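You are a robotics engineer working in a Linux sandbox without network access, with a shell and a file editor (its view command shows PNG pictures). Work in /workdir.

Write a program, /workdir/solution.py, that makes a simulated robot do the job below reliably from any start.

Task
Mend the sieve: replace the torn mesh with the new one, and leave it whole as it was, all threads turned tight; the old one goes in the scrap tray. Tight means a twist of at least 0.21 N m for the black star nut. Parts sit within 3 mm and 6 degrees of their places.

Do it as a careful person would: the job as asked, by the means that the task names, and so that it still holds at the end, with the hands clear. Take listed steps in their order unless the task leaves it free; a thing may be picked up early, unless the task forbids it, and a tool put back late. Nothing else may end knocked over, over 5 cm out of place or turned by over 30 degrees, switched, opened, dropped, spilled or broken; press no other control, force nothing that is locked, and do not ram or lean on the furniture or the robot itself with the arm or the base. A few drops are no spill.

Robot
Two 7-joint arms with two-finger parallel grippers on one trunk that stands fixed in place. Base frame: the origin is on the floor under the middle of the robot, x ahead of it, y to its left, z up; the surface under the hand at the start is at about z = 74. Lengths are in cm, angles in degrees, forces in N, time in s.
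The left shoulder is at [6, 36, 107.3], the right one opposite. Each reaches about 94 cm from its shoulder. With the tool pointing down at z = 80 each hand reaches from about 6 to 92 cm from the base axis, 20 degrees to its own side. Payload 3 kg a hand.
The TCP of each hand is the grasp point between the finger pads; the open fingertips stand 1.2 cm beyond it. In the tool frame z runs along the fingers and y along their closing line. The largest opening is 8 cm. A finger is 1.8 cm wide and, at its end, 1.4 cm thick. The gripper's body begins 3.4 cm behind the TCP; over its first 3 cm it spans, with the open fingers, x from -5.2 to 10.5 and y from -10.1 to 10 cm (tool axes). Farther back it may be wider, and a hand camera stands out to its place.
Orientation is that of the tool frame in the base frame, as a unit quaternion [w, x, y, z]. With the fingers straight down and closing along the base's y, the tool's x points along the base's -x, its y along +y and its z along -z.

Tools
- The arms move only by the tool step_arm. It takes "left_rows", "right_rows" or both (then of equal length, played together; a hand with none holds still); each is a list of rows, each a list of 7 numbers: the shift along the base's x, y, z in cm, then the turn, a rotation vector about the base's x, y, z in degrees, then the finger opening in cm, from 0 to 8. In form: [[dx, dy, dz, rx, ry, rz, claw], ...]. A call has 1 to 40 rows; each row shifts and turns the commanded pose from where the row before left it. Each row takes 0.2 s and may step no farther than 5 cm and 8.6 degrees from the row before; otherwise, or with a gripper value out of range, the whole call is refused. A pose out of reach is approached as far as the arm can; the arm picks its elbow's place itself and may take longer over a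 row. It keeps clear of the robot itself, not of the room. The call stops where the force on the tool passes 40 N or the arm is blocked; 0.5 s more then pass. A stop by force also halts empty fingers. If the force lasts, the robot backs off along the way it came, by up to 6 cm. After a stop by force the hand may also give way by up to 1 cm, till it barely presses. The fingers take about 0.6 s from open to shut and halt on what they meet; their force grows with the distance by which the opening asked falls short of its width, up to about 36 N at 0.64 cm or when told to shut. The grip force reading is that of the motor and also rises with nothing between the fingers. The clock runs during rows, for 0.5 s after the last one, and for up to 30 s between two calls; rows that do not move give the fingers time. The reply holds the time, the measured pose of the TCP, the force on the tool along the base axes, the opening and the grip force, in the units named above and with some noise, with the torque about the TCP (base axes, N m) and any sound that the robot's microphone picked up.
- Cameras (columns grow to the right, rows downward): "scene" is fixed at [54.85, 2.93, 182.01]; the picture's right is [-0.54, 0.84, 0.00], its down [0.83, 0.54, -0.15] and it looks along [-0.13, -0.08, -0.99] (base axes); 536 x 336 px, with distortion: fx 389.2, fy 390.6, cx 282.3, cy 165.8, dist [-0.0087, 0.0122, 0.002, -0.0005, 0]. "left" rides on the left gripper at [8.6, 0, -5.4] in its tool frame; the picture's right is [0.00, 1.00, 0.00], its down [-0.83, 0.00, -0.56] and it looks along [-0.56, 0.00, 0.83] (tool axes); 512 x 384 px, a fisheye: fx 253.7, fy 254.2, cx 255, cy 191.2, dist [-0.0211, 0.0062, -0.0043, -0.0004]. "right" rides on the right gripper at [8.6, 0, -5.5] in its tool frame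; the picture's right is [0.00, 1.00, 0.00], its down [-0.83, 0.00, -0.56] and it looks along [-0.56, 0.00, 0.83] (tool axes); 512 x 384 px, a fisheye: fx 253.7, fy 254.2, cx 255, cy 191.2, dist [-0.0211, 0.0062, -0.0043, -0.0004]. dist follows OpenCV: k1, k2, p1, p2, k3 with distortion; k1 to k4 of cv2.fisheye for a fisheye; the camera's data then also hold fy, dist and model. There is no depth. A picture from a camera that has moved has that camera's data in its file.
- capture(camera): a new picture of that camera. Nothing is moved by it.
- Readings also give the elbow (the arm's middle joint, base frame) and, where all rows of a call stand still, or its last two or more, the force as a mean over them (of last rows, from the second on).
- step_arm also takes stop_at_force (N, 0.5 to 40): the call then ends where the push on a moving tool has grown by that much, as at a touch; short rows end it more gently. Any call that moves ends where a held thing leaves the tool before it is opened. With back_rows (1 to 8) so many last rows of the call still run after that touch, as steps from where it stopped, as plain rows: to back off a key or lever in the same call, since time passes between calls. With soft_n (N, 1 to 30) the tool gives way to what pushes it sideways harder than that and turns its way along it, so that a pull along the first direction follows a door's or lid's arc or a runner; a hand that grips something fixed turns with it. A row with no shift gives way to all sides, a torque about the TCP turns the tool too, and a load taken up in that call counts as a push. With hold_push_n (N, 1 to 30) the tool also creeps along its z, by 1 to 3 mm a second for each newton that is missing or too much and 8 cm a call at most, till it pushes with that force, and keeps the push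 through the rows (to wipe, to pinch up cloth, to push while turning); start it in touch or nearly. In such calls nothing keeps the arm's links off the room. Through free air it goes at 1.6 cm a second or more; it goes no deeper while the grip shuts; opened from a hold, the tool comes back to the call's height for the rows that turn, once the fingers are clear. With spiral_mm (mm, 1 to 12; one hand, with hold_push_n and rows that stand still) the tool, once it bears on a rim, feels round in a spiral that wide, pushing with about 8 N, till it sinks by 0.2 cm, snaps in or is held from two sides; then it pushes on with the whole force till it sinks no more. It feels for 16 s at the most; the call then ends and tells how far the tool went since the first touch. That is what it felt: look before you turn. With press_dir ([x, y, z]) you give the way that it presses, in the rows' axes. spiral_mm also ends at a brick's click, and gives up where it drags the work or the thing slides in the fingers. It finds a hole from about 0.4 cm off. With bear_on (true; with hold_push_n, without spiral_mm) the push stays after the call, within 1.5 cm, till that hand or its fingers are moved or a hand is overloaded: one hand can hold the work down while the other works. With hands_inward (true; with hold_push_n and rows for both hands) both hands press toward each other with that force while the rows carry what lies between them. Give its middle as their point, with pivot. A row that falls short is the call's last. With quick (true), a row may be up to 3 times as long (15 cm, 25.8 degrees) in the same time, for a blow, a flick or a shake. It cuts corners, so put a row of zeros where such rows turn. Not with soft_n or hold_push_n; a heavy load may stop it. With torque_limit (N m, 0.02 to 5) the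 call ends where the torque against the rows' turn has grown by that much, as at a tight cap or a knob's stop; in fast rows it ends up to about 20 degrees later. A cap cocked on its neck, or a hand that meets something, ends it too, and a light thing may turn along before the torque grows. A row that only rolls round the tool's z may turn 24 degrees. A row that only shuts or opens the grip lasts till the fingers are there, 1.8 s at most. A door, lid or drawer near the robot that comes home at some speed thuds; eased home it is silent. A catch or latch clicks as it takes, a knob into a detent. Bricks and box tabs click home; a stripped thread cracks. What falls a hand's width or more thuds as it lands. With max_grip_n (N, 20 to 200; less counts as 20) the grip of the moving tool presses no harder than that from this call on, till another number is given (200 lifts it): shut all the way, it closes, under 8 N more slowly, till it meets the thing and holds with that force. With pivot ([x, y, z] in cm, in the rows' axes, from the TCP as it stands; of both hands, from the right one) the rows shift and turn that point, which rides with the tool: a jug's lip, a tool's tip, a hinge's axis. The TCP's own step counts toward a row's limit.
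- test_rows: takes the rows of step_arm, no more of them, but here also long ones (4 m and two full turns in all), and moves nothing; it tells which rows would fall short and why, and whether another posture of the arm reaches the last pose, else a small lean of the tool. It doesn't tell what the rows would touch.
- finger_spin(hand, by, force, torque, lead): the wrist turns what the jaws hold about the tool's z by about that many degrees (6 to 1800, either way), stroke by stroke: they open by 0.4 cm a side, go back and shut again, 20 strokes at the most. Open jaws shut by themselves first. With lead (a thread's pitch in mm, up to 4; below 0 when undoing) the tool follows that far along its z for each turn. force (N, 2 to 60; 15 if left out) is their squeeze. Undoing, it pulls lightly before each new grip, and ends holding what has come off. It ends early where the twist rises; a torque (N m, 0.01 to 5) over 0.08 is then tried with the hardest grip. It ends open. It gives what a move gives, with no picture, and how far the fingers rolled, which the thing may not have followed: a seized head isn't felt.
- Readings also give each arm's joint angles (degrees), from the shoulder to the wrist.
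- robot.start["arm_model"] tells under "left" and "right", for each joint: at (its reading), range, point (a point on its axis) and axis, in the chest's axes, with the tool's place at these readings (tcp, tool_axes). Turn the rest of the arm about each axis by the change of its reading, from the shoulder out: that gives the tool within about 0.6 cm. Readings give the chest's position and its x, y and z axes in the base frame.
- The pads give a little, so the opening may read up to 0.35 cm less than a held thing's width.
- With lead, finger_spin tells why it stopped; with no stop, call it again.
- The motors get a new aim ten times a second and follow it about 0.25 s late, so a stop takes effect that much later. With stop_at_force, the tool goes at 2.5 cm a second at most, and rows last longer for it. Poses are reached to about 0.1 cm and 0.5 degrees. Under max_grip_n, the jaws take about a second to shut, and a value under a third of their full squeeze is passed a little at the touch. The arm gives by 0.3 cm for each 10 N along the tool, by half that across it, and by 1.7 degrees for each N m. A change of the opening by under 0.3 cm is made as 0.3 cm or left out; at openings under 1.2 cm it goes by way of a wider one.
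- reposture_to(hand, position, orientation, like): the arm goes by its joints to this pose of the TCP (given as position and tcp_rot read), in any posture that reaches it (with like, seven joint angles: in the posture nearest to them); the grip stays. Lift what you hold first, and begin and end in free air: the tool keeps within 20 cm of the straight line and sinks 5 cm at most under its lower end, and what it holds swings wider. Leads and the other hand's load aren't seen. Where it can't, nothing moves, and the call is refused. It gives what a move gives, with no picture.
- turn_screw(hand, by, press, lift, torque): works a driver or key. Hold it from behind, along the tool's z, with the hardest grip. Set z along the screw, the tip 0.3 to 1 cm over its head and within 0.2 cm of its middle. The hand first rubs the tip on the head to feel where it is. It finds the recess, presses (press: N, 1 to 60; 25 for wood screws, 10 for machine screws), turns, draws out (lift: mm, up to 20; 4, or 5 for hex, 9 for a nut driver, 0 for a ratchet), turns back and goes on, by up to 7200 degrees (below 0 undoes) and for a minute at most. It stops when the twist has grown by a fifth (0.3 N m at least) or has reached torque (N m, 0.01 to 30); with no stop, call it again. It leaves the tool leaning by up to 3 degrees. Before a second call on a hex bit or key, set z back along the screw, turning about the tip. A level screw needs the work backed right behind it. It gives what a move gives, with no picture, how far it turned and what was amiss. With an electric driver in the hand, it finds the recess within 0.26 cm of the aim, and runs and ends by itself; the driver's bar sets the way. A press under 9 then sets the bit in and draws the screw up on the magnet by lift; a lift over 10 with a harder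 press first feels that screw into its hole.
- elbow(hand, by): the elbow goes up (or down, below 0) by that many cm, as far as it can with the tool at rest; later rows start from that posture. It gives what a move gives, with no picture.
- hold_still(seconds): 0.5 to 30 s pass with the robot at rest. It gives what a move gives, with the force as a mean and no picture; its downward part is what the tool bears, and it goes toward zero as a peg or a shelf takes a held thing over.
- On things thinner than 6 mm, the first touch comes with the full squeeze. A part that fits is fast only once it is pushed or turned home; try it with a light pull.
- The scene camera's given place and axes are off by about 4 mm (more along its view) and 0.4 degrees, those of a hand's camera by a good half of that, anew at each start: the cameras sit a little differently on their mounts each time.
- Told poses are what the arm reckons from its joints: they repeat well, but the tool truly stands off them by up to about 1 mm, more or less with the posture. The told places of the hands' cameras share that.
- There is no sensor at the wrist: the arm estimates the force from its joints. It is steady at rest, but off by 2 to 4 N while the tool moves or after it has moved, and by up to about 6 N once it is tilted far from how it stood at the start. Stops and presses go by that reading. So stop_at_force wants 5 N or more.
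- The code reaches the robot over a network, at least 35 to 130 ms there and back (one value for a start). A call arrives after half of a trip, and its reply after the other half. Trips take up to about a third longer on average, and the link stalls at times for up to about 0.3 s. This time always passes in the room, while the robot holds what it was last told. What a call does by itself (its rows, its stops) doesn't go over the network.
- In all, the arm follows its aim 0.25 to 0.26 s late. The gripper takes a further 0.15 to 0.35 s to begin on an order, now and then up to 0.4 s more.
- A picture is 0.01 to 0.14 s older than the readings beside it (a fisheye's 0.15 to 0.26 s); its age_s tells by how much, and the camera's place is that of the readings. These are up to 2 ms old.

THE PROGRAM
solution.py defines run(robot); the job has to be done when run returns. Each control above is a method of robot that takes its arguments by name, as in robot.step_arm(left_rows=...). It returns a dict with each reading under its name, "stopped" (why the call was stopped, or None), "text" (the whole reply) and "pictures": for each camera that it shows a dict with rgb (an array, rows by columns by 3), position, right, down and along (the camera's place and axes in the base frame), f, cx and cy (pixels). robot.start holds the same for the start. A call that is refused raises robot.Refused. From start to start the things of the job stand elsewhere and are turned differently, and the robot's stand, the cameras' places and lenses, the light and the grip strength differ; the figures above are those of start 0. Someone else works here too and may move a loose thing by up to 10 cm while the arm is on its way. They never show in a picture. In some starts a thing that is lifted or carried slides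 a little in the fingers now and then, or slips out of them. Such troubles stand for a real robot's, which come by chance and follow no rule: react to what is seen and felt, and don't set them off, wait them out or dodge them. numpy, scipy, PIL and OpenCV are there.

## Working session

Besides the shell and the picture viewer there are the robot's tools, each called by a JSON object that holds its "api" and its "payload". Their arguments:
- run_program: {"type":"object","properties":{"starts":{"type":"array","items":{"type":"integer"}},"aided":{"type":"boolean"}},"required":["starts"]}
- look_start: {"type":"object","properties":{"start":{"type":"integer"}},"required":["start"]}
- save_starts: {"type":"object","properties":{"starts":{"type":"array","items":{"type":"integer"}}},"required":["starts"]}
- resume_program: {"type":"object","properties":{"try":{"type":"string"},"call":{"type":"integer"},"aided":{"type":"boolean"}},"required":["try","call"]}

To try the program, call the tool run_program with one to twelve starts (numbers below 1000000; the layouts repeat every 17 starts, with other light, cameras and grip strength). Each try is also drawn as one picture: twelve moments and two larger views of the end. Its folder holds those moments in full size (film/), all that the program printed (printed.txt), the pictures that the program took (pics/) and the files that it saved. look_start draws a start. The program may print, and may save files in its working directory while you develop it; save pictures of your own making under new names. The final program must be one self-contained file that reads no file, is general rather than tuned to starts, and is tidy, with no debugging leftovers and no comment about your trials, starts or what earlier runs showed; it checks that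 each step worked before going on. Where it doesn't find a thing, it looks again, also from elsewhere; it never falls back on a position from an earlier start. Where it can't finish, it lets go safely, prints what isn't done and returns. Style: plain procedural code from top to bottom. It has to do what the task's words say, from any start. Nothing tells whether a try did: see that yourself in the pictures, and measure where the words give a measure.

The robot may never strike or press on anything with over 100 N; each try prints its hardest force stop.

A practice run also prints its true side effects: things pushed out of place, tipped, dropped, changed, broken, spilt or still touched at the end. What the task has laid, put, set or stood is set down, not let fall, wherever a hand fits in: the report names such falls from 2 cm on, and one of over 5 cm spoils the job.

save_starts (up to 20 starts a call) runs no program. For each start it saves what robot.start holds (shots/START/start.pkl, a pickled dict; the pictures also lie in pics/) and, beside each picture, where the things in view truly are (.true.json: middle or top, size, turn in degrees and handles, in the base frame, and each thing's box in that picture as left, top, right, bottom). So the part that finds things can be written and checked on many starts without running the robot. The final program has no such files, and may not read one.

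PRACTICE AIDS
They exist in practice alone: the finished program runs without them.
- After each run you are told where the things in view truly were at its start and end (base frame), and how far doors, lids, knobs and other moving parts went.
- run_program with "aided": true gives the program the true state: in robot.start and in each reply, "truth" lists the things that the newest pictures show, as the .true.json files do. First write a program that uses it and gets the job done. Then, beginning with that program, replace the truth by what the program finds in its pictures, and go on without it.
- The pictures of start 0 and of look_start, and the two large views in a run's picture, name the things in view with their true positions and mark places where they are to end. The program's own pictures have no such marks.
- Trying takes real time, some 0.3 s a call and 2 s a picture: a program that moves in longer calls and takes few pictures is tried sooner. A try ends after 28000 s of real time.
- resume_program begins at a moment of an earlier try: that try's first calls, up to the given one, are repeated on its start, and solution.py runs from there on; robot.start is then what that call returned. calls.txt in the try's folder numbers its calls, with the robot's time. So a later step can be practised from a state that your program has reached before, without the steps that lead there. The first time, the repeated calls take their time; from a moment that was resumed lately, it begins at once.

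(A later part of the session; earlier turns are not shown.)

View /workdir/view/a.png

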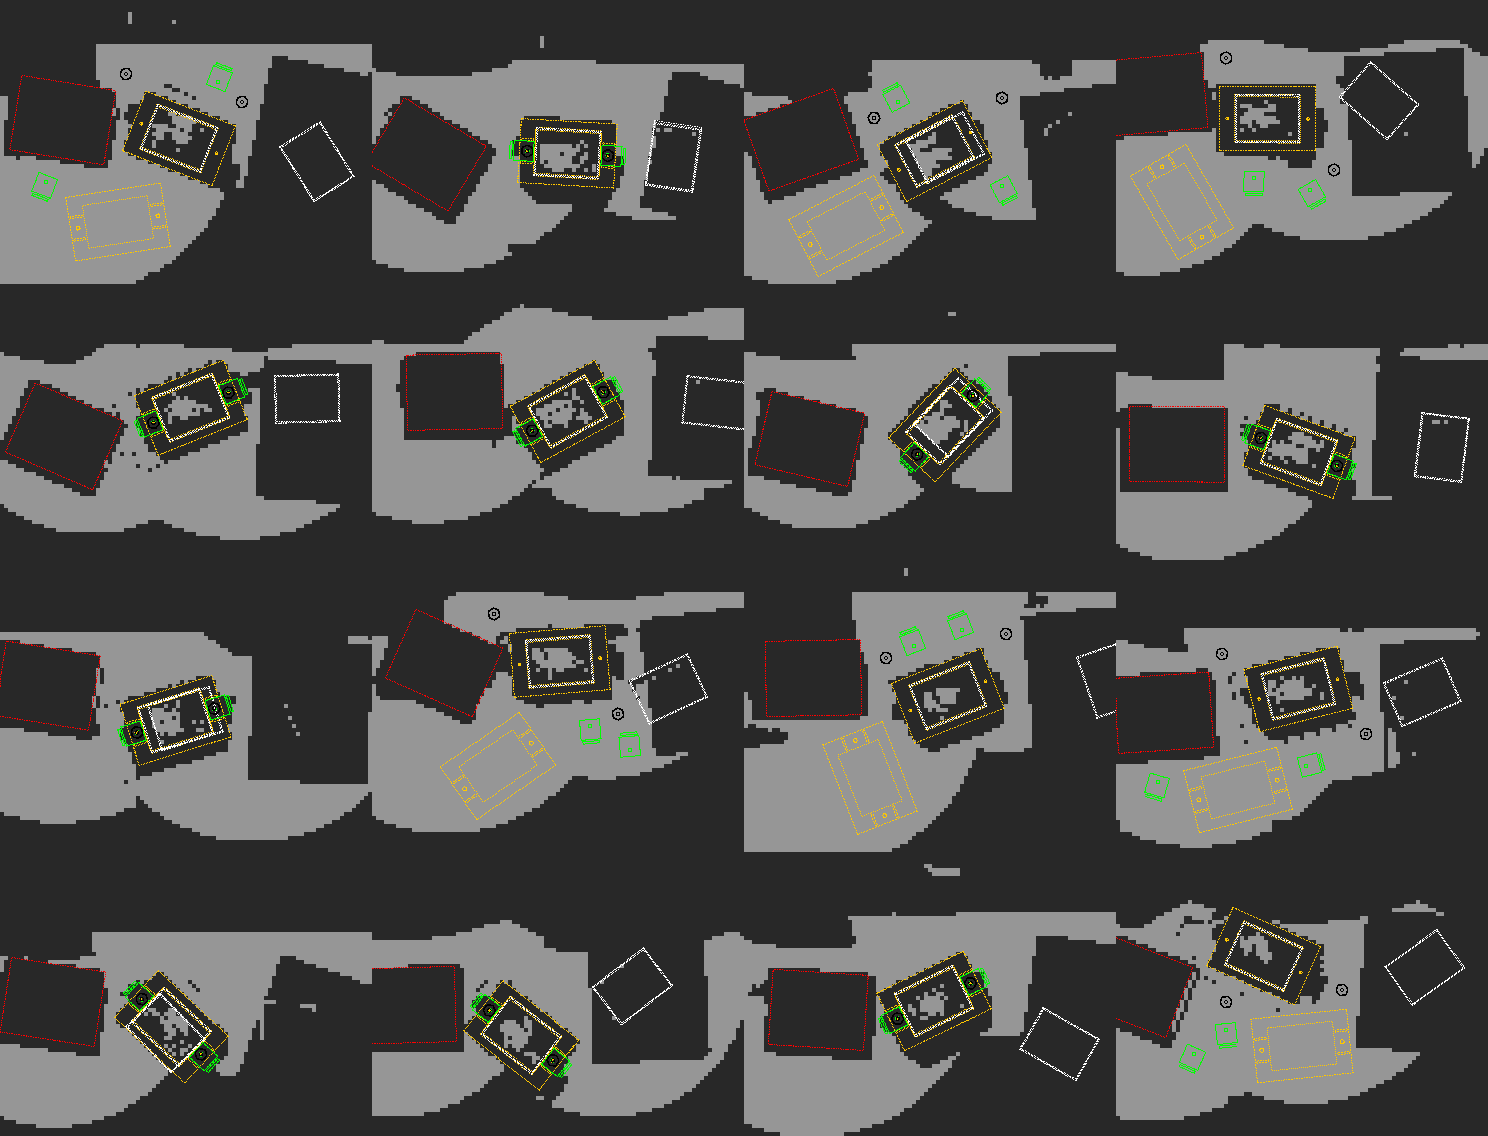

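```bash
cd /workdir && cat mk.sh && wc -l dev/src/*.py && cat dev/src/a_model.py dev/src/b_vision.py
```

```text
#!/bin/sh
cd /workdir
if [ "$1" = final ]; then cat dev/src/[a-y]_*.py > solution.py; else cat dev/src/[a-z]_*.py $1 > solution.py; fi
python -m py_compile solution.py && wc -l solution.py
  243 dev/src/a_model.py
  214 dev/src/b_vision.py
  169 dev/src/c_arms.py
  176 dev/src/d_world.py
   88 dev/src/e_plan.py
  389 dev/src/f_job.py
   62 dev/src/z_debug.py
 1341 total
"""Mend the sieve: take it apart, swap the torn mesh for the new one and put it together again.

Poses are 4 x 4 matrices, in cm. A thing's pose stands at its foot, with x along its long side. A hand's pose
stands at its TCP, with z up the wrist, y along the closing line and x away from the camera.
"""
import math
import time

import cv2
import numpy as np
from scipy.optimize import least_squares
from scipy.spatial.transform import Rotation

TABLE = 74.0
STUD = 10.1             # a stud's distance from the middle of the sieve
STUD_TOP = 9.2
PITCH = 0.125           # of the studs' thread
THREAD = 2160           # degrees from the thread's beginning to a seated nut
RIDE = 0.7              # a free nut rests this much over its seat
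SAFE = 88.0             # at this height of the TCP the empty fingers clear everything
REACH = 78.5            # from the shoulder, with the fingers pointing down
SIDE = {'left': 1, 'right': -1}
X, Y, Z = np.eye(3)
inv = np.linalg.inv


class Mishap(Exception):
    """A step went wrong in a way that allows another attempt."""


class GiveUp(Exception):
    """The job cannot be finished."""


# ---------------------------------------------------------------- poses

def pose(x=0.0, y=0.0, z=0.0, yaw=0.0):
    c, s = math.cos(math.radians(yaw)), math.sin(math.radians(yaw))
    return np.array([[c, -s, 0, x], [s, c, 0, y], [0, 0, 1, z], [0, 0, 0, 1.0]])


def nudged(T, step):
    """T, shifted by step[:3] and turned by the rotation vector step[3:] (degrees) in its own axes."""
    D = np.eye(4)
    D[:3, :3] = cv2.Rodrigues(np.radians(np.asarray(step[3:], float)))[0]
    D[:3, 3] = step[:3]
    return T @ D


def gap(A, B):
    """The step that nudges A onto B."""
    D = inv(A) @ B
    return np.r_[D[:3, 3], Rotation.from_matrix(D[:3, :3]).as_rotvec(degrees=True)]


def carry(T, points):
    return np.asarray(points, float) @ T[:3, :3].T + T[:3, 3]


def raised(T, height):
    return pose(z=height) @ T


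def yaw_of(T):
    return math.degrees(math.atan2(T[1, 0] - T[0, 1], T[0, 0] + T[1, 1]))


def tilt_of(T):
    return math.degrees(math.acos(min(1.0, max(-1.0, T[2, 2]))))


def apart(A, B):
    return float(np.linalg.norm(A[:2, 3] - B[:2, 3]))


def wrap(angle):
    return (angle + 180) % 360 - 180


# ---------------------------------------------------------------- shapes
# A shape holds points along its edges and boxes for its bulk. A row of its edges is: point, direction,
# the normals of the two faces that meet there, and the radius by which the edge is rounded.

def edge(a, b, n1, n2, step, radius=0.0):
    a, b = np.array(a, float), np.array(b, float)
    length = np.linalg.norm(b - a)
    count = max(1, int(length / step))
    return [[*(a + (b - a) * (i + 0.5) / count), *((b - a) / length), *n1, *n2, radius] for i in range(count)]


def prism(corners, z0, z1, step, parts='top foot sides', hole=False):
    corners = np.array(corners, float)
    sides = np.roll(corners, -1, 0) - corners
    normals = np.c_[sides[:, 1], -sides[:, 0], 0 * sides[:, 0]] / np.linalg.norm(sides, axis=1)[:, None]
    normals *= -1 if hole else 1
    rows = []
    for i, (p, q) in enumerate(zip(corners, corners + sides)):
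        if 'top' in parts:
            rows += edge([*p, z1], [*q, z1], Z, normals[i], step)
        if 'foot' in parts:
            rows += edge([*p, z0], [*q, z0], -Z, normals[i], step)
        if 'sides' in parts:
            rows += edge([*p, z0], [*p, z1], normals[i - 1], normals[i], step, 1e-4 * (len(corners) > 4))
    return rows


def rect(x0, x1, y0, y1):
    return [(x0, y0), (x1, y0), (x1, y1), (x0, y1)]


def ring(x, radius, count, lobe=0.0):
    angles = np.arange(count) * 2 * np.pi / count
    radii = radius - lobe * np.cos(6 * angles)
    return np.c_[x + radii * np.cos(angles), radii * np.sin(angles)]


def rounded_box(box, radius, step):
    lo, hi = np.array(box[::2]) + radius, np.array(box[1::2]) - radius
    rows = []
    for k in np.flatnonzero(hi - lo > 0.05):
        i, j = (k + 1) % 3, (k + 2) % 3
        for si, sj in ((-1, -1), (-1, 1), (1, -1), (1, 1)):
            a = lo.copy()
            a[i], a[j] = (hi if si > 0 else lo)[i], (hi if sj > 0 else lo)[j]
            rows += edge(a, a + (hi - lo) * np.eye(3)[k], si * np.eye(3)[i], sj * np.eye(3)[j], step, radius)
    return rows


def walls(x, y, xi, yi, z0, z1):
    return [(-x, -xi, -y, y, z0, z1), (xi, x, -y, y, z0, z1), (-x, x, -y, -yi, z0, z1), (-x, x, yi, y, z0, z1)]


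def lattice(xs, ys, z):
    return np.array([(x, y, z) for x in xs for y in ys], float)


def shape(rows, boxes, **more):
    boxes = np.array(boxes, float).reshape(-1, 3, 2)
    return dict(rows=np.array(rows), lo=boxes[:, :, 0] + 0.04, hi=boxes[:, :, 1] - 0.04, **more)


# A colour is the middle and the spread of: brightness, red less green, green less blue, all against the table.
WOOD = ((1.0, 0.2, 0.28), (0.6, 0.25, 0.15))
GREEN = ((0.7, -0.38, 0.32), (0.6, 0.22, 0.3))
BLACK = ((0.25, 0.0, 0.03), (0.35, 0.25, 0.3))
RED = ((0.7, 1.1, 0.08), (0.6, 0.55, 0.3))
METAL = ((0.7, 0.1, 0.08), (0.7, 0.3, 0.25))


def base_shape():
    rows = prism(rect(-12, 12, -8, 8), 0, 3.5, 0.41) + prism(rect(-8.2, 8.2, -6.1, 6.1), 0, 3.5, 0.47, 'top', True)
    boxes = walls(12, 8, 8.2, 6.1, 0, 3.5)
    for s in (-1, 1):
        rows += rounded_box((s * STUD - 0.39, s * STUD + 0.39, -0.39, 0.39, 6.1, STUD_TOP), 0.39, 0.27)
        rows += prism(ring(s * STUD, 0.35, 12), 0, STUD_TOP, 1, 'top')
        rows += edge((-7.7, s * 5.4, 2), (7.7, s * 5.4, 2), Z, -s * Y, 0.47)
        boxes.append((s * STUD - 0.4, s * STUD + 0.4, -0.4, 0.4, 0, STUD_TOP))
    return shape(rows, boxes, top=3.5, period=180, colour=WOOD, face=lattice(range(-11, 12, 2), (-7, 7), 3.5))


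def clamp_shape():
    rows = prism(rect(-12, 12, -8, 8), 0, 2.4, 0.41) + prism(rect(-8.2, 8.2, -5.4, 5.4), 0, 2.4, 0.47, 'top', True)
    boxes = walls(12, 8, 8.2, 6.1, 0, 2.4) + walls(12, 8, 8.2, 5.4, 1.5, 2.4)[2:]
    for s in (-1, 1):
        rows += prism(ring(s * STUD, 0.5, 16), 0, 2.4, 1, 'top', True)
        for q in (-1, 1):
            rib = (*sorted((s * 8.6, s * 11.7)), *sorted((q * 2.6, q * 3.1)), 2.4, 2.9)
            rows += prism(rect(*rib[:4]), 2.4, 2.9, 0.37, 'top')
            boxes.append(rib)
    return shape(rows, boxes, top=2.4, period=180, colour=WOOD, face=lattice(range(-11, 12, 2), (-6.7, 6.7), 2.4))


def mesh_shape():
    rows = prism(rect(-8.05, 8.05, -5.95, 5.95), 0, 3, 0.43)
    rows += prism(rect(-7.77, 7.77, -5.67, 5.67), 0, 3, 0.43, 'top', True)
    return shape(rows, walls(8.05, 5.95, 7.77, 5.67, 0, 3), top=3.0, period=180, colour=METAL,
                 face=lattice(range(-6, 7, 3), (-4, 0, 4), 0.2))


def tray_shape():
    rows = prism(rect(-11.9, 11.9, -9.4, 9.4), 0, 3.5, 0.43, 'top foot')
    return shape(rows, walls(11.9, 9.4, 11.6, 9.1, 0, 3.5), top=3.5, period=180, colour=RED,
                 face=lattice(range(-10, 11, 4), (-7.5, 0, 7.5), 0.4))


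def handle_shape():
    plate, bar = (-1.6, 3.4, -2.5, 2.5, 0, 1.4), (3.4, 4.8, -2.5, 2.5, 0, 2.8)
    rows = prism(rect(*plate[:4]), 0, 1.4, 0.21) + rounded_box(bar, 0.42, 0.21)
    rows += prism(ring(0, 0.5, 16), 0, 1.4, 1, 'top', True)
    face = lattice((-1.1, 0, 1.2, 2.5, 4.1), (-2, -1, 1, 2), 1.4)
    face[-4:, 2] = 2.8
    return shape(rows, [plate, bar], top=1.4, period=360, colour=GREEN, face=face)


def nut_shape():
    rows = prism(ring(0, 1.446, 36, 0.06), 0.63, 1.6, 0.3, 'foot sides')
    rows += prism(ring(0, 1.316, 36, 0.06), 0, 1.6, 0.3, 'top') + prism(ring(0, 0.42, 16), 0, 1.6, 1, 'top', True)
    boxes = [(-x, x, -y, y, 0.63, 1.6) for x, y in ((0.95, 0.95), (1.25, 0.5), (0.5, 1.25))]
    return shape(rows, boxes, top=1.6, period=60, colour=BLACK, face=np.c_[ring(0, 1.0, 12), np.full(12, 1.6)])


def gripper_shape(width):
    """Finger tips, finger links and, as the last box, the gripper's body."""
    boxes = []
    for s in (-1, 1):
        boxes.append((-1.0, 1.0, *sorted((s * (width / 2 - 0.1), s * (width / 2 + 1.5))), -1.3, 1.2))
        boxes.append((-1.2, 1.2, *sorted((s * (width / 2 + 0.5), s * (width / 2 + 3.0))), 0.6, 4))
    return shape([], boxes + [(-10.5, 5.2, -10.1, 10.1, 3.4, 12)])


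def joined(parts):
    """One shape of several (shape, pose) that stand square to each other; it is searched for by the last one's top."""
    rows, lo, hi = [], [], []
    for part, T in parts:
        r = part['rows']
        rows.append(np.c_[carry(T, r[:, :3]), (r[:, 3:12].reshape(-1, 3) @ T[:3, :3].T).reshape(-1, 9), r[:, 12]])
        a, b = carry(T, part['lo']), carry(T, part['hi'])
        lo.append(np.minimum(a, b))
        hi.append(np.maximum(a, b))
    return dict(part, rows=np.vstack(rows), lo=np.vstack(lo), hi=np.vstack(hi), top=part['top'] + T[2, 3],
                face=carry(T, part['face']))


SHAPES = dict(base=base_shape(), clamp=clamp_shape(), mesh=mesh_shape(), tray=tray_shape(), handle=handle_shape(),
              nut=nut_shape())
KIND = {'base frame': 'base', 'scrap tray': 'tray', 'torn mesh': 'mesh', 'new mesh': 'mesh', 'clamp frame': 'clamp',
        'first handle': 'handle', 'second handle': 'handle', 'first nut': 'nut', 'second nut': 'nut'}
SEATS = {'torn mesh': pose(z=2.0), 'new mesh': pose(z=2.0), 'clamp frame': pose(z=3.5),
         'first handle': pose(STUD, 0, 5.9), 'second handle': pose(-STUD, 0, 5.9, 180),
         'first nut': pose(STUD, 0, 7.3), 'second nut': pose(-STUD, 0, 7.3, 180)}
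BASE, TRAY = 'base frame', 'scrap tray'
NUTS, HANDLES = ('first nut', 'second nut'), ('first handle', 'second handle')

# How each kind is gripped: the hand's poses on it, the opening to come with, and the widths that show it is held.
GRIPS = dict(
    nut=([pose(z=1.55, yaw=a) for a in range(0, 360, 30)], 3.6, (2.5, 3.1)),
    handle=([pose(0.3, 0, 1.9, a) for a in (0, 180)], 6.0, (4.6, 5.2)),
    clamp=([pose(0, y, 2.6, a) for y in (-6.7, 6.7) for a in (0, 180)], 4.0, (2.25, 2.8)),
    mesh=([pose(0, y, 3.0, a) @ pose(1.0) for y in (-5.8, 5.8) for a in (0, 180)], 2.0, (0.08, 0.6)))
# How far over its resting place each kind first meets the sieve.
ENTRY = dict(nut=STUD_TOP - 7.3 - RIDE, handle=STUD_TOP - 5.9, clamp=STUD_TOP - 3.5, mesh=1.5)


# ---------------------------------------------------------------- pictures

def make_view(picture, cast=None):
    """A picture, its camera and its gradients; cast is the table's colour in this camera."""
    T = np.eye(4)
    T[:3, :3] = Rotation.from_matrix(np.c_[picture['right'], picture['down'], picture['along']]).as_matrix()
    T[:3, 3] = picture['position']
    rgb = np.asarray(picture['rgb'], np.float32)
    pixels = rgb[::4, ::4].reshape(-1, 3) + 1
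    pixels = pixels[pixels.min(1) >= np.percentile(pixels.min(1), 45)]
    vivid = 1 - pixels.min(1) / pixels.max(1)
    grey = np.median(pixels[vivid <= np.percentile(vivid, 60)], 0)
    if cast is not None:
        grey = cast * grey.mean() / cast.mean()
    r, g, b = cv2.split(rgb)
    mix = cv2.GaussianBlur(cv2.merge([(r + g + b) / 3, 0.8 * (r - g), 0.8 * (g - b)]), (0, 0), 0.6)
    r, g, b = cv2.split(cv2.GaussianBlur(rgb, (0, 0), 1.0) / grey.astype(np.float32))
    light = (r + g + b) / 3
    return dict(T=T, f=np.array([picture['f'], picture['fy']]), c=np.array([picture['cx'], picture['cy']]),
                k=np.array(picture['dist']), fisheye=picture['model'] == 'fisheye', grey=grey, mix=mix,
                tint=cv2.merge([light, (r - g) / (light + 0.05), (g - b) / (light + 0.05)]),
                gx=cv2.Sobel(mix, -1, 1, 0, scale=1 / 8), gy=cv2.Sobel(mix, -1, 0, 1, scale=1 / 8),
                light=cv2.GaussianBlur(mix[..., 0], (0, 0), 2.0), blockers=[], side=None)


def project(view, points):
    c = (points - view['T'][:3, 3]) @ view['T'][:3, :3]
    k = view['k']
    if view['fisheye']:
        r = np.hypot(c[..., 0], c[..., 1]) + 1e-9
        angle = np.minimum(np.arctan2(r, c[..., 2]), 1.5)
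        s = angle * angle
        xy = c[..., :2] * (angle * (1 + s * (k[0] + s * (k[1] + s * (k[2] + s * k[3])))) / r)[..., None]
    else:
        x, y = c[..., 0] / c[..., 2], c[..., 1] / c[..., 2]
        s = x * x + y * y
        g = 1 + s * (k[0] + s * (k[1] + s * k[4]))
        xy = np.stack([x * g + 2 * k[2] * x * y + k[3] * (s + 2 * x * x),
                       y * g + 2 * k[3] * x * y + k[2] * (s + 2 * y * y)], -1)
    return xy * view['f'] + view['c']


def in_picture(view, uv, margin=4):
    """Inside the picture and, for a hand's camera, inside the lens's circle and clear of the gripper's body."""
    h, w = view['light'].shape
    ok = (uv[..., 0] > margin) & (uv[..., 0] < w - 1 - margin) & (uv[..., 1] > margin) & (uv[..., 1] < h - 1 - margin)
    if view['fisheye']:
        du, dv = uv[..., 0] - view['c'][0], uv[..., 1] - view['c'][1]
        ok &= (np.hypot(du, dv) < 262 - margin) & (dv < 165 - 0.00088 * du * du)
    return ok


def hidden(view, points, others):
    """Which points lie behind the fingers or behind one of the others, given as (shape, pose)."""
    out = np.zeros(len(points), bool)
    for part, T in [*others, *view['blockers']]:
        eye = carry(inv(T), view['T'][:3, 3])
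        ray = carry(inv(T), points) - eye
        ray = np.where(abs(ray) < 1e-9, 1e-9, ray)[:, None]
        a, b = (part['lo'] - eye) / ray, (part['hi'] - eye) / ray
        near, far = np.minimum(a, b).max(2), np.maximum(a, b).min(2)
        out |= ((near < far) & (near < 1) & (near > 0)).any(1)
    return out


def sample(image, uv):
    at = uv.astype(np.float32).reshape(len(uv), -1, 2)
    out = cv2.remap(image, at, None, cv2.INTER_LINEAR, borderMode=cv2.BORDER_REPLICATE)
    return out.reshape(uv.shape[:-1] + image.shape[2:])


def likeness(view, uv, colour):
    """From 0 to 1: how well the picture matches a colour at these pixels."""
    return np.exp(-0.5 * (((sample(view['tint'], uv) - colour[0]) / colour[1]) ** 2).sum(-1))


def outline(view, part, T, others):
    """The edge points that the camera sees of a shape at T, and their directions, in the shape's axes."""
    rows = part['rows']
    points, along, n1, n2, radius = rows[:, :3], rows[:, 3:6], rows[:, 6:9], rows[:, 9:12], rows[:, 12:]
    ray = carry(inv(T), view['T'][:3, 3]) - points
    ray /= np.linalg.norm(ray, axis=1)[:, None]
    a, b = (ray * n1).sum(1), (ray * n2).sum(1)
    keep = np.where(radius[:, 0] > 0, a * b < 0, np.maximum(a, b) > 0.02) & (abs((ray * along).sum(1)) < 0.96)
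    out = np.cross(along, ray)
    out *= (np.sign((out * (n1 + n2)).sum(1)) / (np.linalg.norm(out, axis=1) + 1e-9))[:, None]
    points = points + radius * out
    keep = np.flatnonzero(keep & in_picture(view, project(view, carry(T, points))))
    keep = keep[~hidden(view, carry(T, (points + 0.3 * radius * out)[keep]), [(part, T), *others])]
    return points[keep], along[keep]


def profiles(view, T, points, along, reach):
    """For each edge point: its pixel, the edge's normal, and the strengths and offsets of edges along that normal."""
    uv = project(view, carry(T, points))
    ahead = project(view, carry(T, points + 0.02 * along)) - uv
    ahead /= np.linalg.norm(ahead, axis=1)[:, None] + 1e-9
    normal = np.c_[-ahead[:, 1], ahead[:, 0]]
    steps = np.arange(-reach - 1, reach + 1.01, 0.5)
    at = uv[:, None, None] + steps[:, None, None] * normal[:, None, None]
    at = at + np.array([-1.5, 0, 1.5])[:, None] * ahead[:, None, None]
    gx, gy = sample(view['gx'], at).mean(2), sample(view['gy'], at).mean(2)
    across = np.linalg.norm(gx * normal[:, None, :1] + gy * normal[:, None, 1:], axis=2)
    askew = np.linalg.norm(gx * ahead[:, None, :1] + gy * ahead[:, None, 1:], axis=2)
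    grain = 1.0 + 0.012 * sample(view['light'], at[:, :, 1])
    before, middle, after = across[:, :-4], across[:, 2:-2], across[:, 4:]
    strength = np.clip((across - askew) / grain - 0.7, 0, None)[:, 2:-2]
    strength = strength / (strength + 1.0) * ((middle >= across[:, 1:-3]) & (middle > across[:, 3:-1]))
    peak = 0.5 * (before - after) / np.minimum(before - 2 * middle + after, -1e-6)
    return uv, normal, strength, steps[2:-2] + np.clip(peak, -0.5, 0.5)


def slopes(view, T, points, uv, normal):
    """How many pixels each edge point moves along its normal for a unit of each of the six nudges."""
    moved = [project(view, carry(nudged(T, 0.01 * unit), points)) for unit in np.eye(6)]
    return ((np.array(moved) - uv) * normal).sum(2).T / 0.01


def guesses(view, part, T, spread, others):
    """The three poses near T that lay most of the outline on edges, by a random search that narrows down."""
    points, along = outline(view, part, T, others)
    if len(points) < 10:
        return []
    every = max(1, len(points) // 130)
    points, along = points[::every], along[::every]
    J = (slopes(view, T, points, *profiles(view, T, points, along, 0)[:2]) * spread).T
    reach = int(np.clip(2.5 * np.percentile(np.linalg.norm(J, axis=0), 90), 4, 45))
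    strength = profiles(view, T, points, along, reach)[2].astype(np.float32)
    values, axes = np.linalg.eigh(J @ J.T / len(points))
    random = np.random.default_rng(0)
    tries = np.r_[np.zeros((1, 6)), 1.2 * random.normal(size=(3000, 6))]
    for blur in (2.5, 1.8, 1.3, 0.9):
        soft = strength.copy()
        for k in range(1, int(5 * blur)):
            fall = math.exp(-0.125 * (k / blur) ** 2)
            soft[:, k:] = np.maximum(soft[:, k:], fall * strength[:, :-k])
            soft[:, :-k] = np.maximum(soft[:, :-k], fall * strength[:, k:])
        soft = np.pad(soft, ((0, 0), (1, 1)))
        column = np.clip(np.rint(2 * (tries @ J + reach) + 1), 0, soft.shape[1] - 1).astype(int)
        score = soft[np.arange(len(points)), column].mean(1) - 0.002 * (tries ** 2).sum(1)
        best = []
        for step in tries[np.argsort(-score)[:400]]:
            if len(best) < 12 and (not best or (((step - np.array(best)) @ J) ** 2).mean(1).min() > 0.64 * blur ** 2):
                best.append(step)
        jitter = random.normal(size=(len(best), 120, 6)) * np.minimum(0.6, 0.45 * blur / np.sqrt(abs(values) + 1e-9))
        jitter[:, 0] = 0
        tries = (np.array(best)[:, None] + jitter @ axes.T).reshape(-1, 6)
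    return [nudged(T, step * spread) for step in best[:3]]


def fit(view, part, T, expected, spread, others):
    """Draws the outline at T onto the nearest edges. Returns the pose and the share of the outline that fits."""
    for reach in (3, 2, 2):
        points, along = outline(view, part, T, others)
        if len(points) < 20:
            return T, 0.0
        uv, normal, strength, offset = profiles(view, T, points, along, reach)
        nearest = np.arange(len(uv)), (strength * np.exp(-0.5 * (offset / (0.8 * reach)) ** 2)).argmax(1)
        strength, offset = strength[nearest], offset[nearest]
        J, strayed, step = slopes(view, T, points, uv, normal), gap(expected, T), np.zeros(6)
        for _ in range(4):
            miss = J @ step - offset
            weight = strength / (1 + (2 * miss / reach) ** 2) ** 2 / 4
            step -= np.linalg.solve(J.T @ (J * weight[:, None]) + np.diag(spread ** -2.0),
                                    J.T @ (weight * miss) + (strayed + step) / spread ** 2)
        T = nudged(T, step)
    return T, float(np.mean(np.minimum(1, 1.5 * strength) * np.exp(-0.5 * ((J @ step - offset) / 0.8) ** 2)))


def locate(view, part, expected, spread, others=()):
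    """The pose of a shape that stands within about spread of where it is expected, and a score from 0 to 1."""
    spread = np.array(spread, float)
    fits = [fit(view, part, T, expected, spread, others) for T in guesses(view, part, expected, spread, others)]
    T, score = max(fits, key=lambda found: found[1], default=(expected, 0.0))
    face = carry(T, part['face'])
    uv = project(view, face)
    uv = uv[in_picture(view, uv) & ~hidden(view, face, [(part, T), *others])]
    if len(uv) >= 3:
        score *= min(1.0, likeness(view, uv, part['colour']).mean() / 0.35)
    return T, score


def candidates(view, part, level, middle, radius):
    """Rough poses for a shape that stands upright at this level: where the picture shows the outline of its top."""
    rows = part['rows']
    rows = rows[(abs(rows[:, 2] - part['top']) < 0.1) & (rows[:, 8] > 0.9)]
    size = np.hypot(*part['face'][:, :2].T).max() + 3
    cell, turn = (0.2, 15) if size < 8 else (0.35, 5)
    steps, half = np.arange(-radius - size, radius + size, cell), int(size / cell) + 2
    plane = np.stack([*np.meshgrid(middle[0] + steps, middle[1] + steps), np.full((len(steps),) * 2, level + part['top'])], -1)
    uv = project(view, plane)
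    seen = in_picture(view, uv)
    pixels = cell * view['f'][0] / np.linalg.norm(plane[len(steps) // 2, len(steps) // 2] - view['T'][:3, 3])
    flat = sample(cv2.GaussianBlur(view['mix'], (0, 0), max(0.3, 0.35 * pixels)), uv)
    gx, gy = cv2.Sobel(flat, -1, 1, 0, scale=1 / 8), cv2.Sobel(flat, -1, 0, 1, scale=1 / 8)
    weight = seen / ((gx * gx + gy * gy).sum(2) + (1.5 + 0.02 * flat[..., 0]) ** 2)
    maps = [(gx * gx - gy * gy).sum(2) * weight, (2 * gx * gy).sum(2) * weight, seen * likeness(view, uv, part['colour'])]
    maps = [cv2.GaussianBlur(m.astype(np.float32), (0, 0), 0.8) for m in maps]
    yaws, scores = range(0, part['period'], turn), []
    for yaw in yaws:
        R = pose(yaw=yaw)[:2, :2]
        normal = rows[:, 9:11] @ R.T
        layers = ((rows, normal[:, 0] ** 2 - normal[:, 1] ** 2), (rows, 2 * normal[:, 0] * normal[:, 1]), (part['face'], 0.4))
        scores.append(0)
        for image, (points, value) in zip(maps, layers):
            kernel = np.zeros((2 * half + 1,) * 2, np.float32)
            column, row = np.rint(points[:, :2] @ R.T / cell).astype(int).T + half
            np.add.at(kernel, (row, column), value / len(points))
            scores[-1] = scores[-1] + cv2.filter2D(image, -1, kernel, borderType=cv2.BORDER_CONSTANT)
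    best, which = np.max(scores, 0), np.argmax(scores, 0)
    peaks = np.argwhere((best >= cv2.dilate(best, np.ones((9, 9)))) & (best > 0.25))
    return [(best[i, j], pose(*plane[i, j, :2], level, yaws[which[i, j]])) for i, j in peaks]
```

```bash
cd /workdir && cat dev/src/c_arms.py dev/src/d_world.py dev/src/e_plan.py
```

```text
# ---------------------------------------------------------------- the arms

link = {}       # the robot and its last reply
arms = {}       # for each hand: the pose it is at, the pose and opening it was told, and its camera's mount
things = {}     # name -> pose, in the axes of what carries the thing
carrier = {}    # name -> the base frame, a hand, or None for the room
lost = set()    # things that have to be searched for


def take_reply(reply):
    link['reply'] = reply
    for side, arm in arms.items():
        w, x, y, z = reply[side + '_tcp_rot']
        arm['at'] = np.eye(4)
        arm['at'][:3, :3] = Rotation.from_quat([x, y, z, w]).as_matrix() @ np.diag([-1, 1, -1])
        arm['at'][:3, 3] = reply[side + '_position']


def reading(side, name):
    return link['reply'][f'{side}_{name}']


def shoulder(side):
    return pose(6, 36 * SIDE[side])


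def bearing(side, T):
    x, y = T[:2, 3] - shoulder(side)[:2, 3]
    return math.degrees(math.atan2(y, x))


def wrist(side, T):
    """The wrist's angle from the middle of its range; it can go 150 degrees either way."""
    return wrap(yaw_of(T) - bearing(side, T) + 45 * SIDE[side])


def with_wrist(side, T, angle):
    """The upright hand pose at the place of T with this wrist angle."""
    return pose(*T[:3, 3], bearing(side, T) - 45 * SIDE[side] + angle)


def spin_between(side, A, B):
    return bearing(side, B) + wrist(side, B) - bearing(side, A) - wrist(side, A)


def rows_to(side, T, step=4.5):
    """Rows along the straight line to T, which turn the way round that the wrist allows."""
    arm = arms[side]
    shift, spin = T[:3, 3] - arm['aim'][:3, 3], spin_between(side, arm['aim'], T)
    lean = Rotation.from_matrix((pose(yaw=-spin) @ T)[:3, :3] @ arm['aim'][:3, :3].T).as_rotvec(degrees=True)
    count = math.ceil(max(1, np.linalg.norm(shift) / step, (abs(spin) + np.linalg.norm(lean)) / 8.3))
    turns = [Rotation.from_rotvec(spin * share * Z, degrees=True) * Rotation.from_rotvec(lean * share, degrees=True)
             for share in np.linspace(0, 1, count + 1)]
    arm['aim'] = T
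    return [[*shift / count, *(b * a.inv()).as_rotvec(degrees=True), arm['opening']] for a, b in zip(turns, turns[1:])]


def roll_rows(side, angle, rise=0.0):
    """Rows that roll the upright hand round its own axis."""
    arm, count = arms[side], max(1, math.ceil(abs(angle) / 23.5))
    arm['aim'] = arm['aim'] @ pose(z=rise, yaw=angle)
    return [[0, 0, rise / count, 0, 0, angle / count, arm['opening']]] * count


def finger_rows(side, opening):
    arms[side]['opening'] = opening
    return [[0, 0, 0, 0, 0, 0, opening]]


def load_of(side):
    return next((name for name in things if carrier[name] == side), None)


def play(side, rows, **options):
    """Runs rows. Returns whether they were stopped, which is a mishap unless the options ask for a stop."""
    stopped = None
    while rows and not stopped:
        take_reply(link['robot'].step_arm(**{side + '_rows': np.array(rows[:40], float).tolist()}, **options))
        rows, stopped = rows[40:], link['reply']['stopped']
    arm, name = arms[side], load_of(side)
    short = np.linalg.norm(arm['at'][:3, 3] - arm['aim'][:3, 3]) > 0.8
    if stopped or short:
        arm['aim'] = arm['at']
    if name and reading(side, 'gripper_width') < GRIPS[KIND[name]][2][0]:
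        T = where(name)
        things[name], carrier[name] = pose(*T[:2, 3], TABLE, yaw_of(T)), None
        lost.add(name)
        raise Mishap(f'the {name} slipped out of the fingers')
    if (stopped and not options) or (short and not stopped):
        raise Mishap(stopped or f'the {side} hand fell short')
    return bool(stopped)


def move(side, T, step=4.5, **options):
    return play(side, rows_to(side, T, step), **options)


def trimmed(side, T):
    """T, with an allowance for how far the arm stands off what it was told."""
    return T @ inv(arms[side]['at']) @ arms[side]['aim']


def lower(side, T):
    """Goes down to T till something is felt. Returns the height that is left."""
    left = math.inf
    for _ in range(4):
        touched = move(side, T, 0.5, stop_at_force=7)
        before, left = left, arms[side]['at'][2, 3] - T[2, 3]
        if not touched or left < 0.3 or before - left < 0.2:
            break
    return left


def wiggle(side, depth, radius):
    """Goes down by depth in a narrow helix, twisting a little, so that a part finds its way in."""
    top, rows = arms[side]['aim'], []
    for share in np.linspace(0, 1, 33)[1:]:
        angle, r = 8 * math.pi * share, radius * min(1, 6 * share, 6 * (1 - share))
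        shift = pose(r * math.cos(angle), r * math.sin(angle), -depth * share)
        rows += rows_to(side, shift @ top @ pose(yaw=4 * r * math.sin(0.75 * angle)))
    play(side, rows, stop_at_force=14)


def clear_height(side):
    """The height of the TCP at which the hand, with what it holds, clears the sieve."""
    name = load_of(side)
    if not name:
        return SAFE
    lowest = carry(where(name), SHAPES[KIND[name]]['rows'][:, :3])[:, 2].min()
    return TABLE + STUD_TOP + 1.3 + arms[side]['at'][2, 3] - lowest


def rise(side):
    """Goes straight up till the hand, with what it holds, clears the sieve."""
    height = clear_height(side) - arms[side]['aim'][2, 3]
    if height > 0.1:
        move(side, raised(arms[side]['aim'], height), 1.5 if load_of(side) else 3)


def travel(side, T, opening=None):
    """Up, across and down to T, with the other arm out of the way."""
    other = 'right' if side == 'left' else 'left'
    if apart(arms[other]['aim'], resting(other)) > 1:
        rest(other)
    rise(side)
    if opening is not None:
        arms[side]['opening'] = opening
    step = 3 if load_of(side) else 4.5
    over = raised(T, max(0.0, clear_height(side) - T[2, 3]))
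    play(side, rows_to(side, over, step) + rows_to(side, over) + rows_to(side, T, step))


def resting(side):
    return pose(40, 31 * SIDE[side], 104)


def rest(side):
    rise(side)
    move(side, resting(side))


def level_elbow(side):
    """Long rolls of the wrist make the elbow sink to one side; this brings it back up."""
    if abs(reading(side, 'joint angles')[2]) > 25:
        rise(side)
        take_reply(link['robot'].elbow(hand=side, by=20))
        arms[side]['aim'] = arms[side]['at']


# ---------------------------------------------------------------- where things are

GOOD = 0.5      # the least score of a thing that is really there


def frame_of(name):
    parent = carrier[name]
    return arms[parent]['at'] if parent in SIDE else where(parent) if parent else np.eye(4)


def where(name):
    return frame_of(name) @ things[name]


def hand_over(name, parent):
    """From now on the thing goes with parent."""
    T = where(name)
    carrier[name] = parent
    things[name] = inv(frame_of(name)) @ T


def others(*names):
    return [(SHAPES[KIND[name]], where(name)) for name in things if name not in names and name not in lost]


def model_of(name):
    """A thing's shape, and the others that may hide it. The base frame is seen with the parts that sit fast on it."""
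    if name != BASE:
        return SHAPES[KIND[name]], others(name)
    names = [part for part in (*HANDLES, 'clamp frame') if carrier[part] == BASE]
    parts = [(SHAPES[KIND[part]], things[part]) for part in names]
    if 'clamp frame' in names:
        return joined([(SHAPES['base'], pose()), *parts]), others(BASE, *names)
    return SHAPES['base'], others(BASE)


def view_of(camera, picture):
    if camera == 'scene':
        return make_view(picture)
    arm = arms[camera]
    view = make_view(picture, arm['cast'])
    arm['at'] = view['T'] @ inv(arm['told mount'])
    view.update(side=camera, T=arm['at'] @ arm['mount'],
                blockers=[(gripper_shape(reading(camera, 'gripper_width')), arm['at'])])
    return view


def look(camera):
    time.sleep(0.4)     # a picture is older than its reading, so the arm has to stand still first
    return view_of(camera, link['robot'].capture(camera=camera)['pictures'][camera])


def spread_of(name, shift, height=0.05, tilt=0.05):
    """How far a thing may be off: shift sideways, with a turn to match its size, and in height and tilt."""
    turn = 20 if KIND[name] == 'nut' else shift * (15 if KIND[name] == 'handle' else 6)
    return [shift, shift, height, tilt, tilt, min(turn, 20)]


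def see(view, name, *spread):
    """Corrects a thing's pose from a picture. Returns whether the thing is there."""
    T = where(name)
    if name in (BASE, TRAY):
        T = pose(*T[:2, 3], TABLE, yaw_of(T))
    part, hiders = model_of(name)
    T, score = locate(view, part, T, spread_of(name, *spread), hiders)
    if score >= GOOD:
        things[name] = inv(frame_of(name)) @ T
    return score >= GOOD


def must_see(view, name, *spread):
    if not see(view, name, *spread):
        lost.add(name)
        raise Mishap(f'the {name} is not where it was')


def see_load(view, name):
    """Corrects the pose of a held thing, which may have slid in the fingers."""
    hand, (part, hiders) = arms[carrier[name]]['at'], model_of(name)
    spin = 20 if KIND[name] == 'nut' else 0.7
    T, score = locate(view, part, where(name), [0.12, 0.12, 0.08, 0.7, 0.7, spin], hiders)
    slid, better = locate(view, part, where(name), [0.5, 0.4, 0.5, 4, 7, max(spin, 3)], hiders)
    if better > score + 0.05:
        T, score = slid, better
    if score < GOOD - 0.1:
        raise Mishap(f'the {name} cannot be made out in the fingers')
    things[name] = inv(hand) @ T


def search(view, name, middle, radius):
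    """The likeliest pose in a picture of a thing that may be anywhere within radius of middle, and its score."""
    part, hiders = model_of(name)
    flat = name in (BASE, TRAY)
    levels = (0.0,) if flat else (0.4, 2.2, 3.8, 6.0)
    found = [c for level in levels for c in candidates(view, part, TABLE + level, middle, radius)]
    twins = [where(other) for other in things if other != name and KIND[other] == KIND[name] and other not in lost]
    found = [c for c in found if all(apart(c[1], twin) > 2 for twin in twins)]
    spread = spread_of(name, 0.5, *((0.3, 0.4) if flat else (0.7, 5)))
    hiders = [] if name == BASE else hiders
    fits = [locate(view, part, T, spread, hiders) for _, T in sorted(found, key=lambda c: -c[0])[:4 if flat else 8]]
    return max(fits, key=lambda found: found[1], default=(None, 0.0))


def viewpoint(side, T, angle, height):
    """A pose within reach from which the hand's camera looks at T, with this wrist angle."""
    view = with_wrist(side, pose(*T[:2, 3], height), angle) @ pose(-2.5)
    out = view[:3, 3] - shoulder(side)[:3, 3]
    view[:2, 3] -= out[:2] * max(0.0, 1 - (REACH - 5) / np.linalg.norm(out[:2]))
    view[0, 3], view[1, 3] = max(view[0, 3], 35), np.clip(view[1, 3], -30, 55)
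    return view


def nearest_hand(T):
    busy = [side for side in SIDE if load_of(side)]
    return busy[0] if busy else 'left' if apart(shoulder('left'), T) < REACH + 5 else 'right'


def find(name):
    """Searches for a thing round its last place, from more and more sides, and checks each find from close by."""
    last = where(name)
    side = nearest_hand(last)
    ready(side)
    start = float(np.clip(wrist(side, arms[side]['aim']), -130, 130))
    places = [(0, 0, start, 93), (0, 0, wrap(start + 150) * 0.7, 97), None]
    places += [(x, y, angle, 102) for x, y, angle in ((-12, 0, -120), (0, 20, 0), (12, 0, 120), (0, -20, 0))]
    for place in places:
        if place:
            travel(side, viewpoint(side, pose(*place[:2]) @ last, *place[2:]))
            view = look(side)
        else:
            rest(side)
            view = look('scene')
        T, score = search(view, name, last[:2, 3], 16 if place is places[0] else 35)
        if score < GOOD:
            continue
        if SHAPES[KIND[name]]['period'] == 180 and abs(wrap(yaw_of(T) - yaw_of(last))) > 90:
            T = T @ pose(yaw=180)
        things[name], carrier[name] = T, None
        small = KIND[name] in ('nut', 'handle')
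        travel(side, viewpoint(side, T, float(np.clip(wrist(side, arms[side]['aim']), -130, 130)), SAFE + (0 if small else 4)))
        if see(look(side), name, 0.7, *((0.05, 0.05) if name in (BASE, TRAY) else (0.6, 4))):
            lost.discard(name)
            return
    raise GiveUp(f'the {name} cannot be found')


def calibrate(side):
    """Works out where the camera really sits on the hand, from views of the sieve all round. Returns the views."""
    arm, views, seen = arms[side], [], []
    for angle in (115, 0, -115):
        travel(side, viewpoint(side, where(BASE), angle * SIDE[side], 96), 8.0)
        views.append(look(side))
        must_see(views[-1], BASE, 0.8, 0.5, 0.6)
        seen.append((arm['at'], inv(views[-1]['T']) @ where(BASE)))
    start = where(BASE)

    def misses(x):
        base = pose(x[6], x[7], TABLE, x[8])
        gaps = [gap(base, hand @ nudged(arm['told mount'], x[:6]) @ T) for hand, T in seen]
        return np.r_[(np.array(gaps) / [0.04, 0.04, 0.04, 0.3, 0.3, 0.1]).ravel(), x[:6] / 0.3]

    result = least_squares(misses, np.r_[np.zeros(6), start[:2, 3], yaw_of(start)])
    if abs(result.fun).max() > 5:
        raise Mishap('the views of the sieve disagree')
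    arm.update(mount=nudged(arm['told mount'], result.x[:6]), ready=True)
    things[BASE] = pose(*result.x[6:8], TABLE, result.x[8])
    for view, (hand, _) in zip(views, seen):
        view['T'] = hand @ arm['mount']
    return views


def ready(side):
    if not arms[side]['ready'] and BASE not in lost:
        calibrate(side)


# ---------------------------------------------------------------- choosing grips and places

GRID = lattice(range(25, 96), range(-32, 61), TABLE)
table = {}      # 'bare': which points of the grid show bare table; 'kept': the place kept for the clamp frame


def survey(views):
    votes = np.zeros(len(GRID))
    for view in views:
        uv = project(view, GRID)
        light, red, yellow = sample(view['tint'], uv).T
        near = np.linalg.norm(GRID - view['T'][:3, 3], axis=1) < 55
        bare = (light > 0.4) & (red > -0.15) & (red < 0.07) & (yellow < 0.075)
        votes += (near & in_picture(view, uv, 8) & ~hidden(view, GRID, others())) * np.where(bare, 1, -1)
    table['bare'] = votes > 0


def within(points, lo, hi):
    return ((points[:, None] > lo) & (points[:, None] < hi)).all(2).any(1)


def seat_of(name):
    """Where a part belongs on the sieve; a nut is first put where it rides on its thread."""
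    return where(BASE) @ pose(z=RIDE * (KIND[name] == 'nut')) @ SEATS[name]


def bumps(name, T, grip):
    """Whether the hand, with this grip on a thing at T, meets the table or another thing."""
    if np.linalg.norm(T[:3, 3] - seat_of(name)[:3, 3]) < 1.0:
        return False
    hand, body = T @ grip, gripper_shape(GRIPS[KIND[name]][1])
    corners = np.array([c for lo, hi in zip(body['lo'], body['hi']) for c in lattice((lo[0], hi[0]), (lo[1], hi[1]), lo[2])])
    if carry(hand, corners)[:, 2].min() < TABLE:
        return True
    room = np.array([[0.25, 0.25, 0]] * 4 + [[1, 1, 0.3]])
    return any(within(carry(inv(hand) @ P, np.r_[part['rows'][:, :3], part['face']]), body['lo'] - room, body['hi'] + room).any()
               for part, P in others(name) if apart(P, hand) < 32)


def strain(side, T):
    """How awkward a pose is for an arm; infinite beyond its range."""
    reach = apart(shoulder(side), T)
    if not 28 < reach < REACH or abs(wrist(side, T)) > 150:
        return math.inf
    return 0.05 * max(0.0, reach - 66) ** 2 + 0.1 * max(0.0, abs(wrist(side, T)) - 120)


def plan(name, goals):
    """The hand, grip and goal that suit a thing best, or None. What is held keeps its hand and grip."""
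    T, held = where(name), carrier[name] in SIDE
    options = []
    for side in [carrier[name]] if held else SIDE:
        for grip in [inv(things[name])] if held else GRIPS[KIND[name]][0]:
            cost = (0 if held else strain(side, T @ grip)) + 5 * (side == 'right')
            cost += 0.005 * abs(spin_between(side, arms[side]['aim'], T @ grip))
            for goal in goals:
                more = strain(side, goal @ grip) + 0.01 * abs(spin_between(side, T @ grip, goal @ grip))
                options.append((cost + more, side, grip, goal))
    for cost, side, grip, goal in sorted(options, key=lambda option: option[0]):
        if cost < math.inf and not bumps(name, goal, grip) and (held or not bumps(name, T, grip)):
            return side, grip, goal
    return None


def free_place(name):
    """The nearest place on the bare table where a thing can be set down and picked up again."""
    part, free = SHAPES[KIND[name]], table['bare'].copy()
    kept = [(SHAPES['clamp'], table['kept'])] if name != 'clamp frame' and 'kept' in table else []
    for other, T in others(name) + kept:
        free &= ~within(carry(inv(T), GRID)[:, :2], other['lo'].min(0)[:2] - 0.5, other['hi'].max(0)[:2] + 0.5)
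    room = cv2.distanceTransform(np.pad(free.reshape(71, -1), 1).astype(np.uint8), cv2.DIST_L2, 5)[1:-1, 1:-1]
    points, now = np.r_[part['rows'][::7, :3], part['face']], where(name)
    awkward = np.maximum(0, np.linalg.norm(GRID[:, :2] - shoulder('left')[:2, 3], axis=1) - 66)
    order = np.argsort(np.linalg.norm(GRID[:, :2] - now[:2, 3], axis=1) + awkward)
    for margin in (3.0, 1.5):
        for x, y, z in GRID[order[room.ravel()[order] > margin + min(part['hi'].max(0)[:2])]]:
            goals = []
            for turn in range(0, 360, 30):
                goal = pose(x, y, z, yaw_of(now) + turn)
                i, j = np.rint(carry(goal, points) - GRID[0]).astype(int).T[:2]
                if room[np.clip(i, 0, room.shape[0] - 1), np.clip(j, 0, room.shape[1] - 1)].min() > margin:
                    goals.append(goal)
            choice = goals and plan(name, goals)
            if choice:
                return choice[2]
    raise GiveUp(f'there is no room for the {name}')
```

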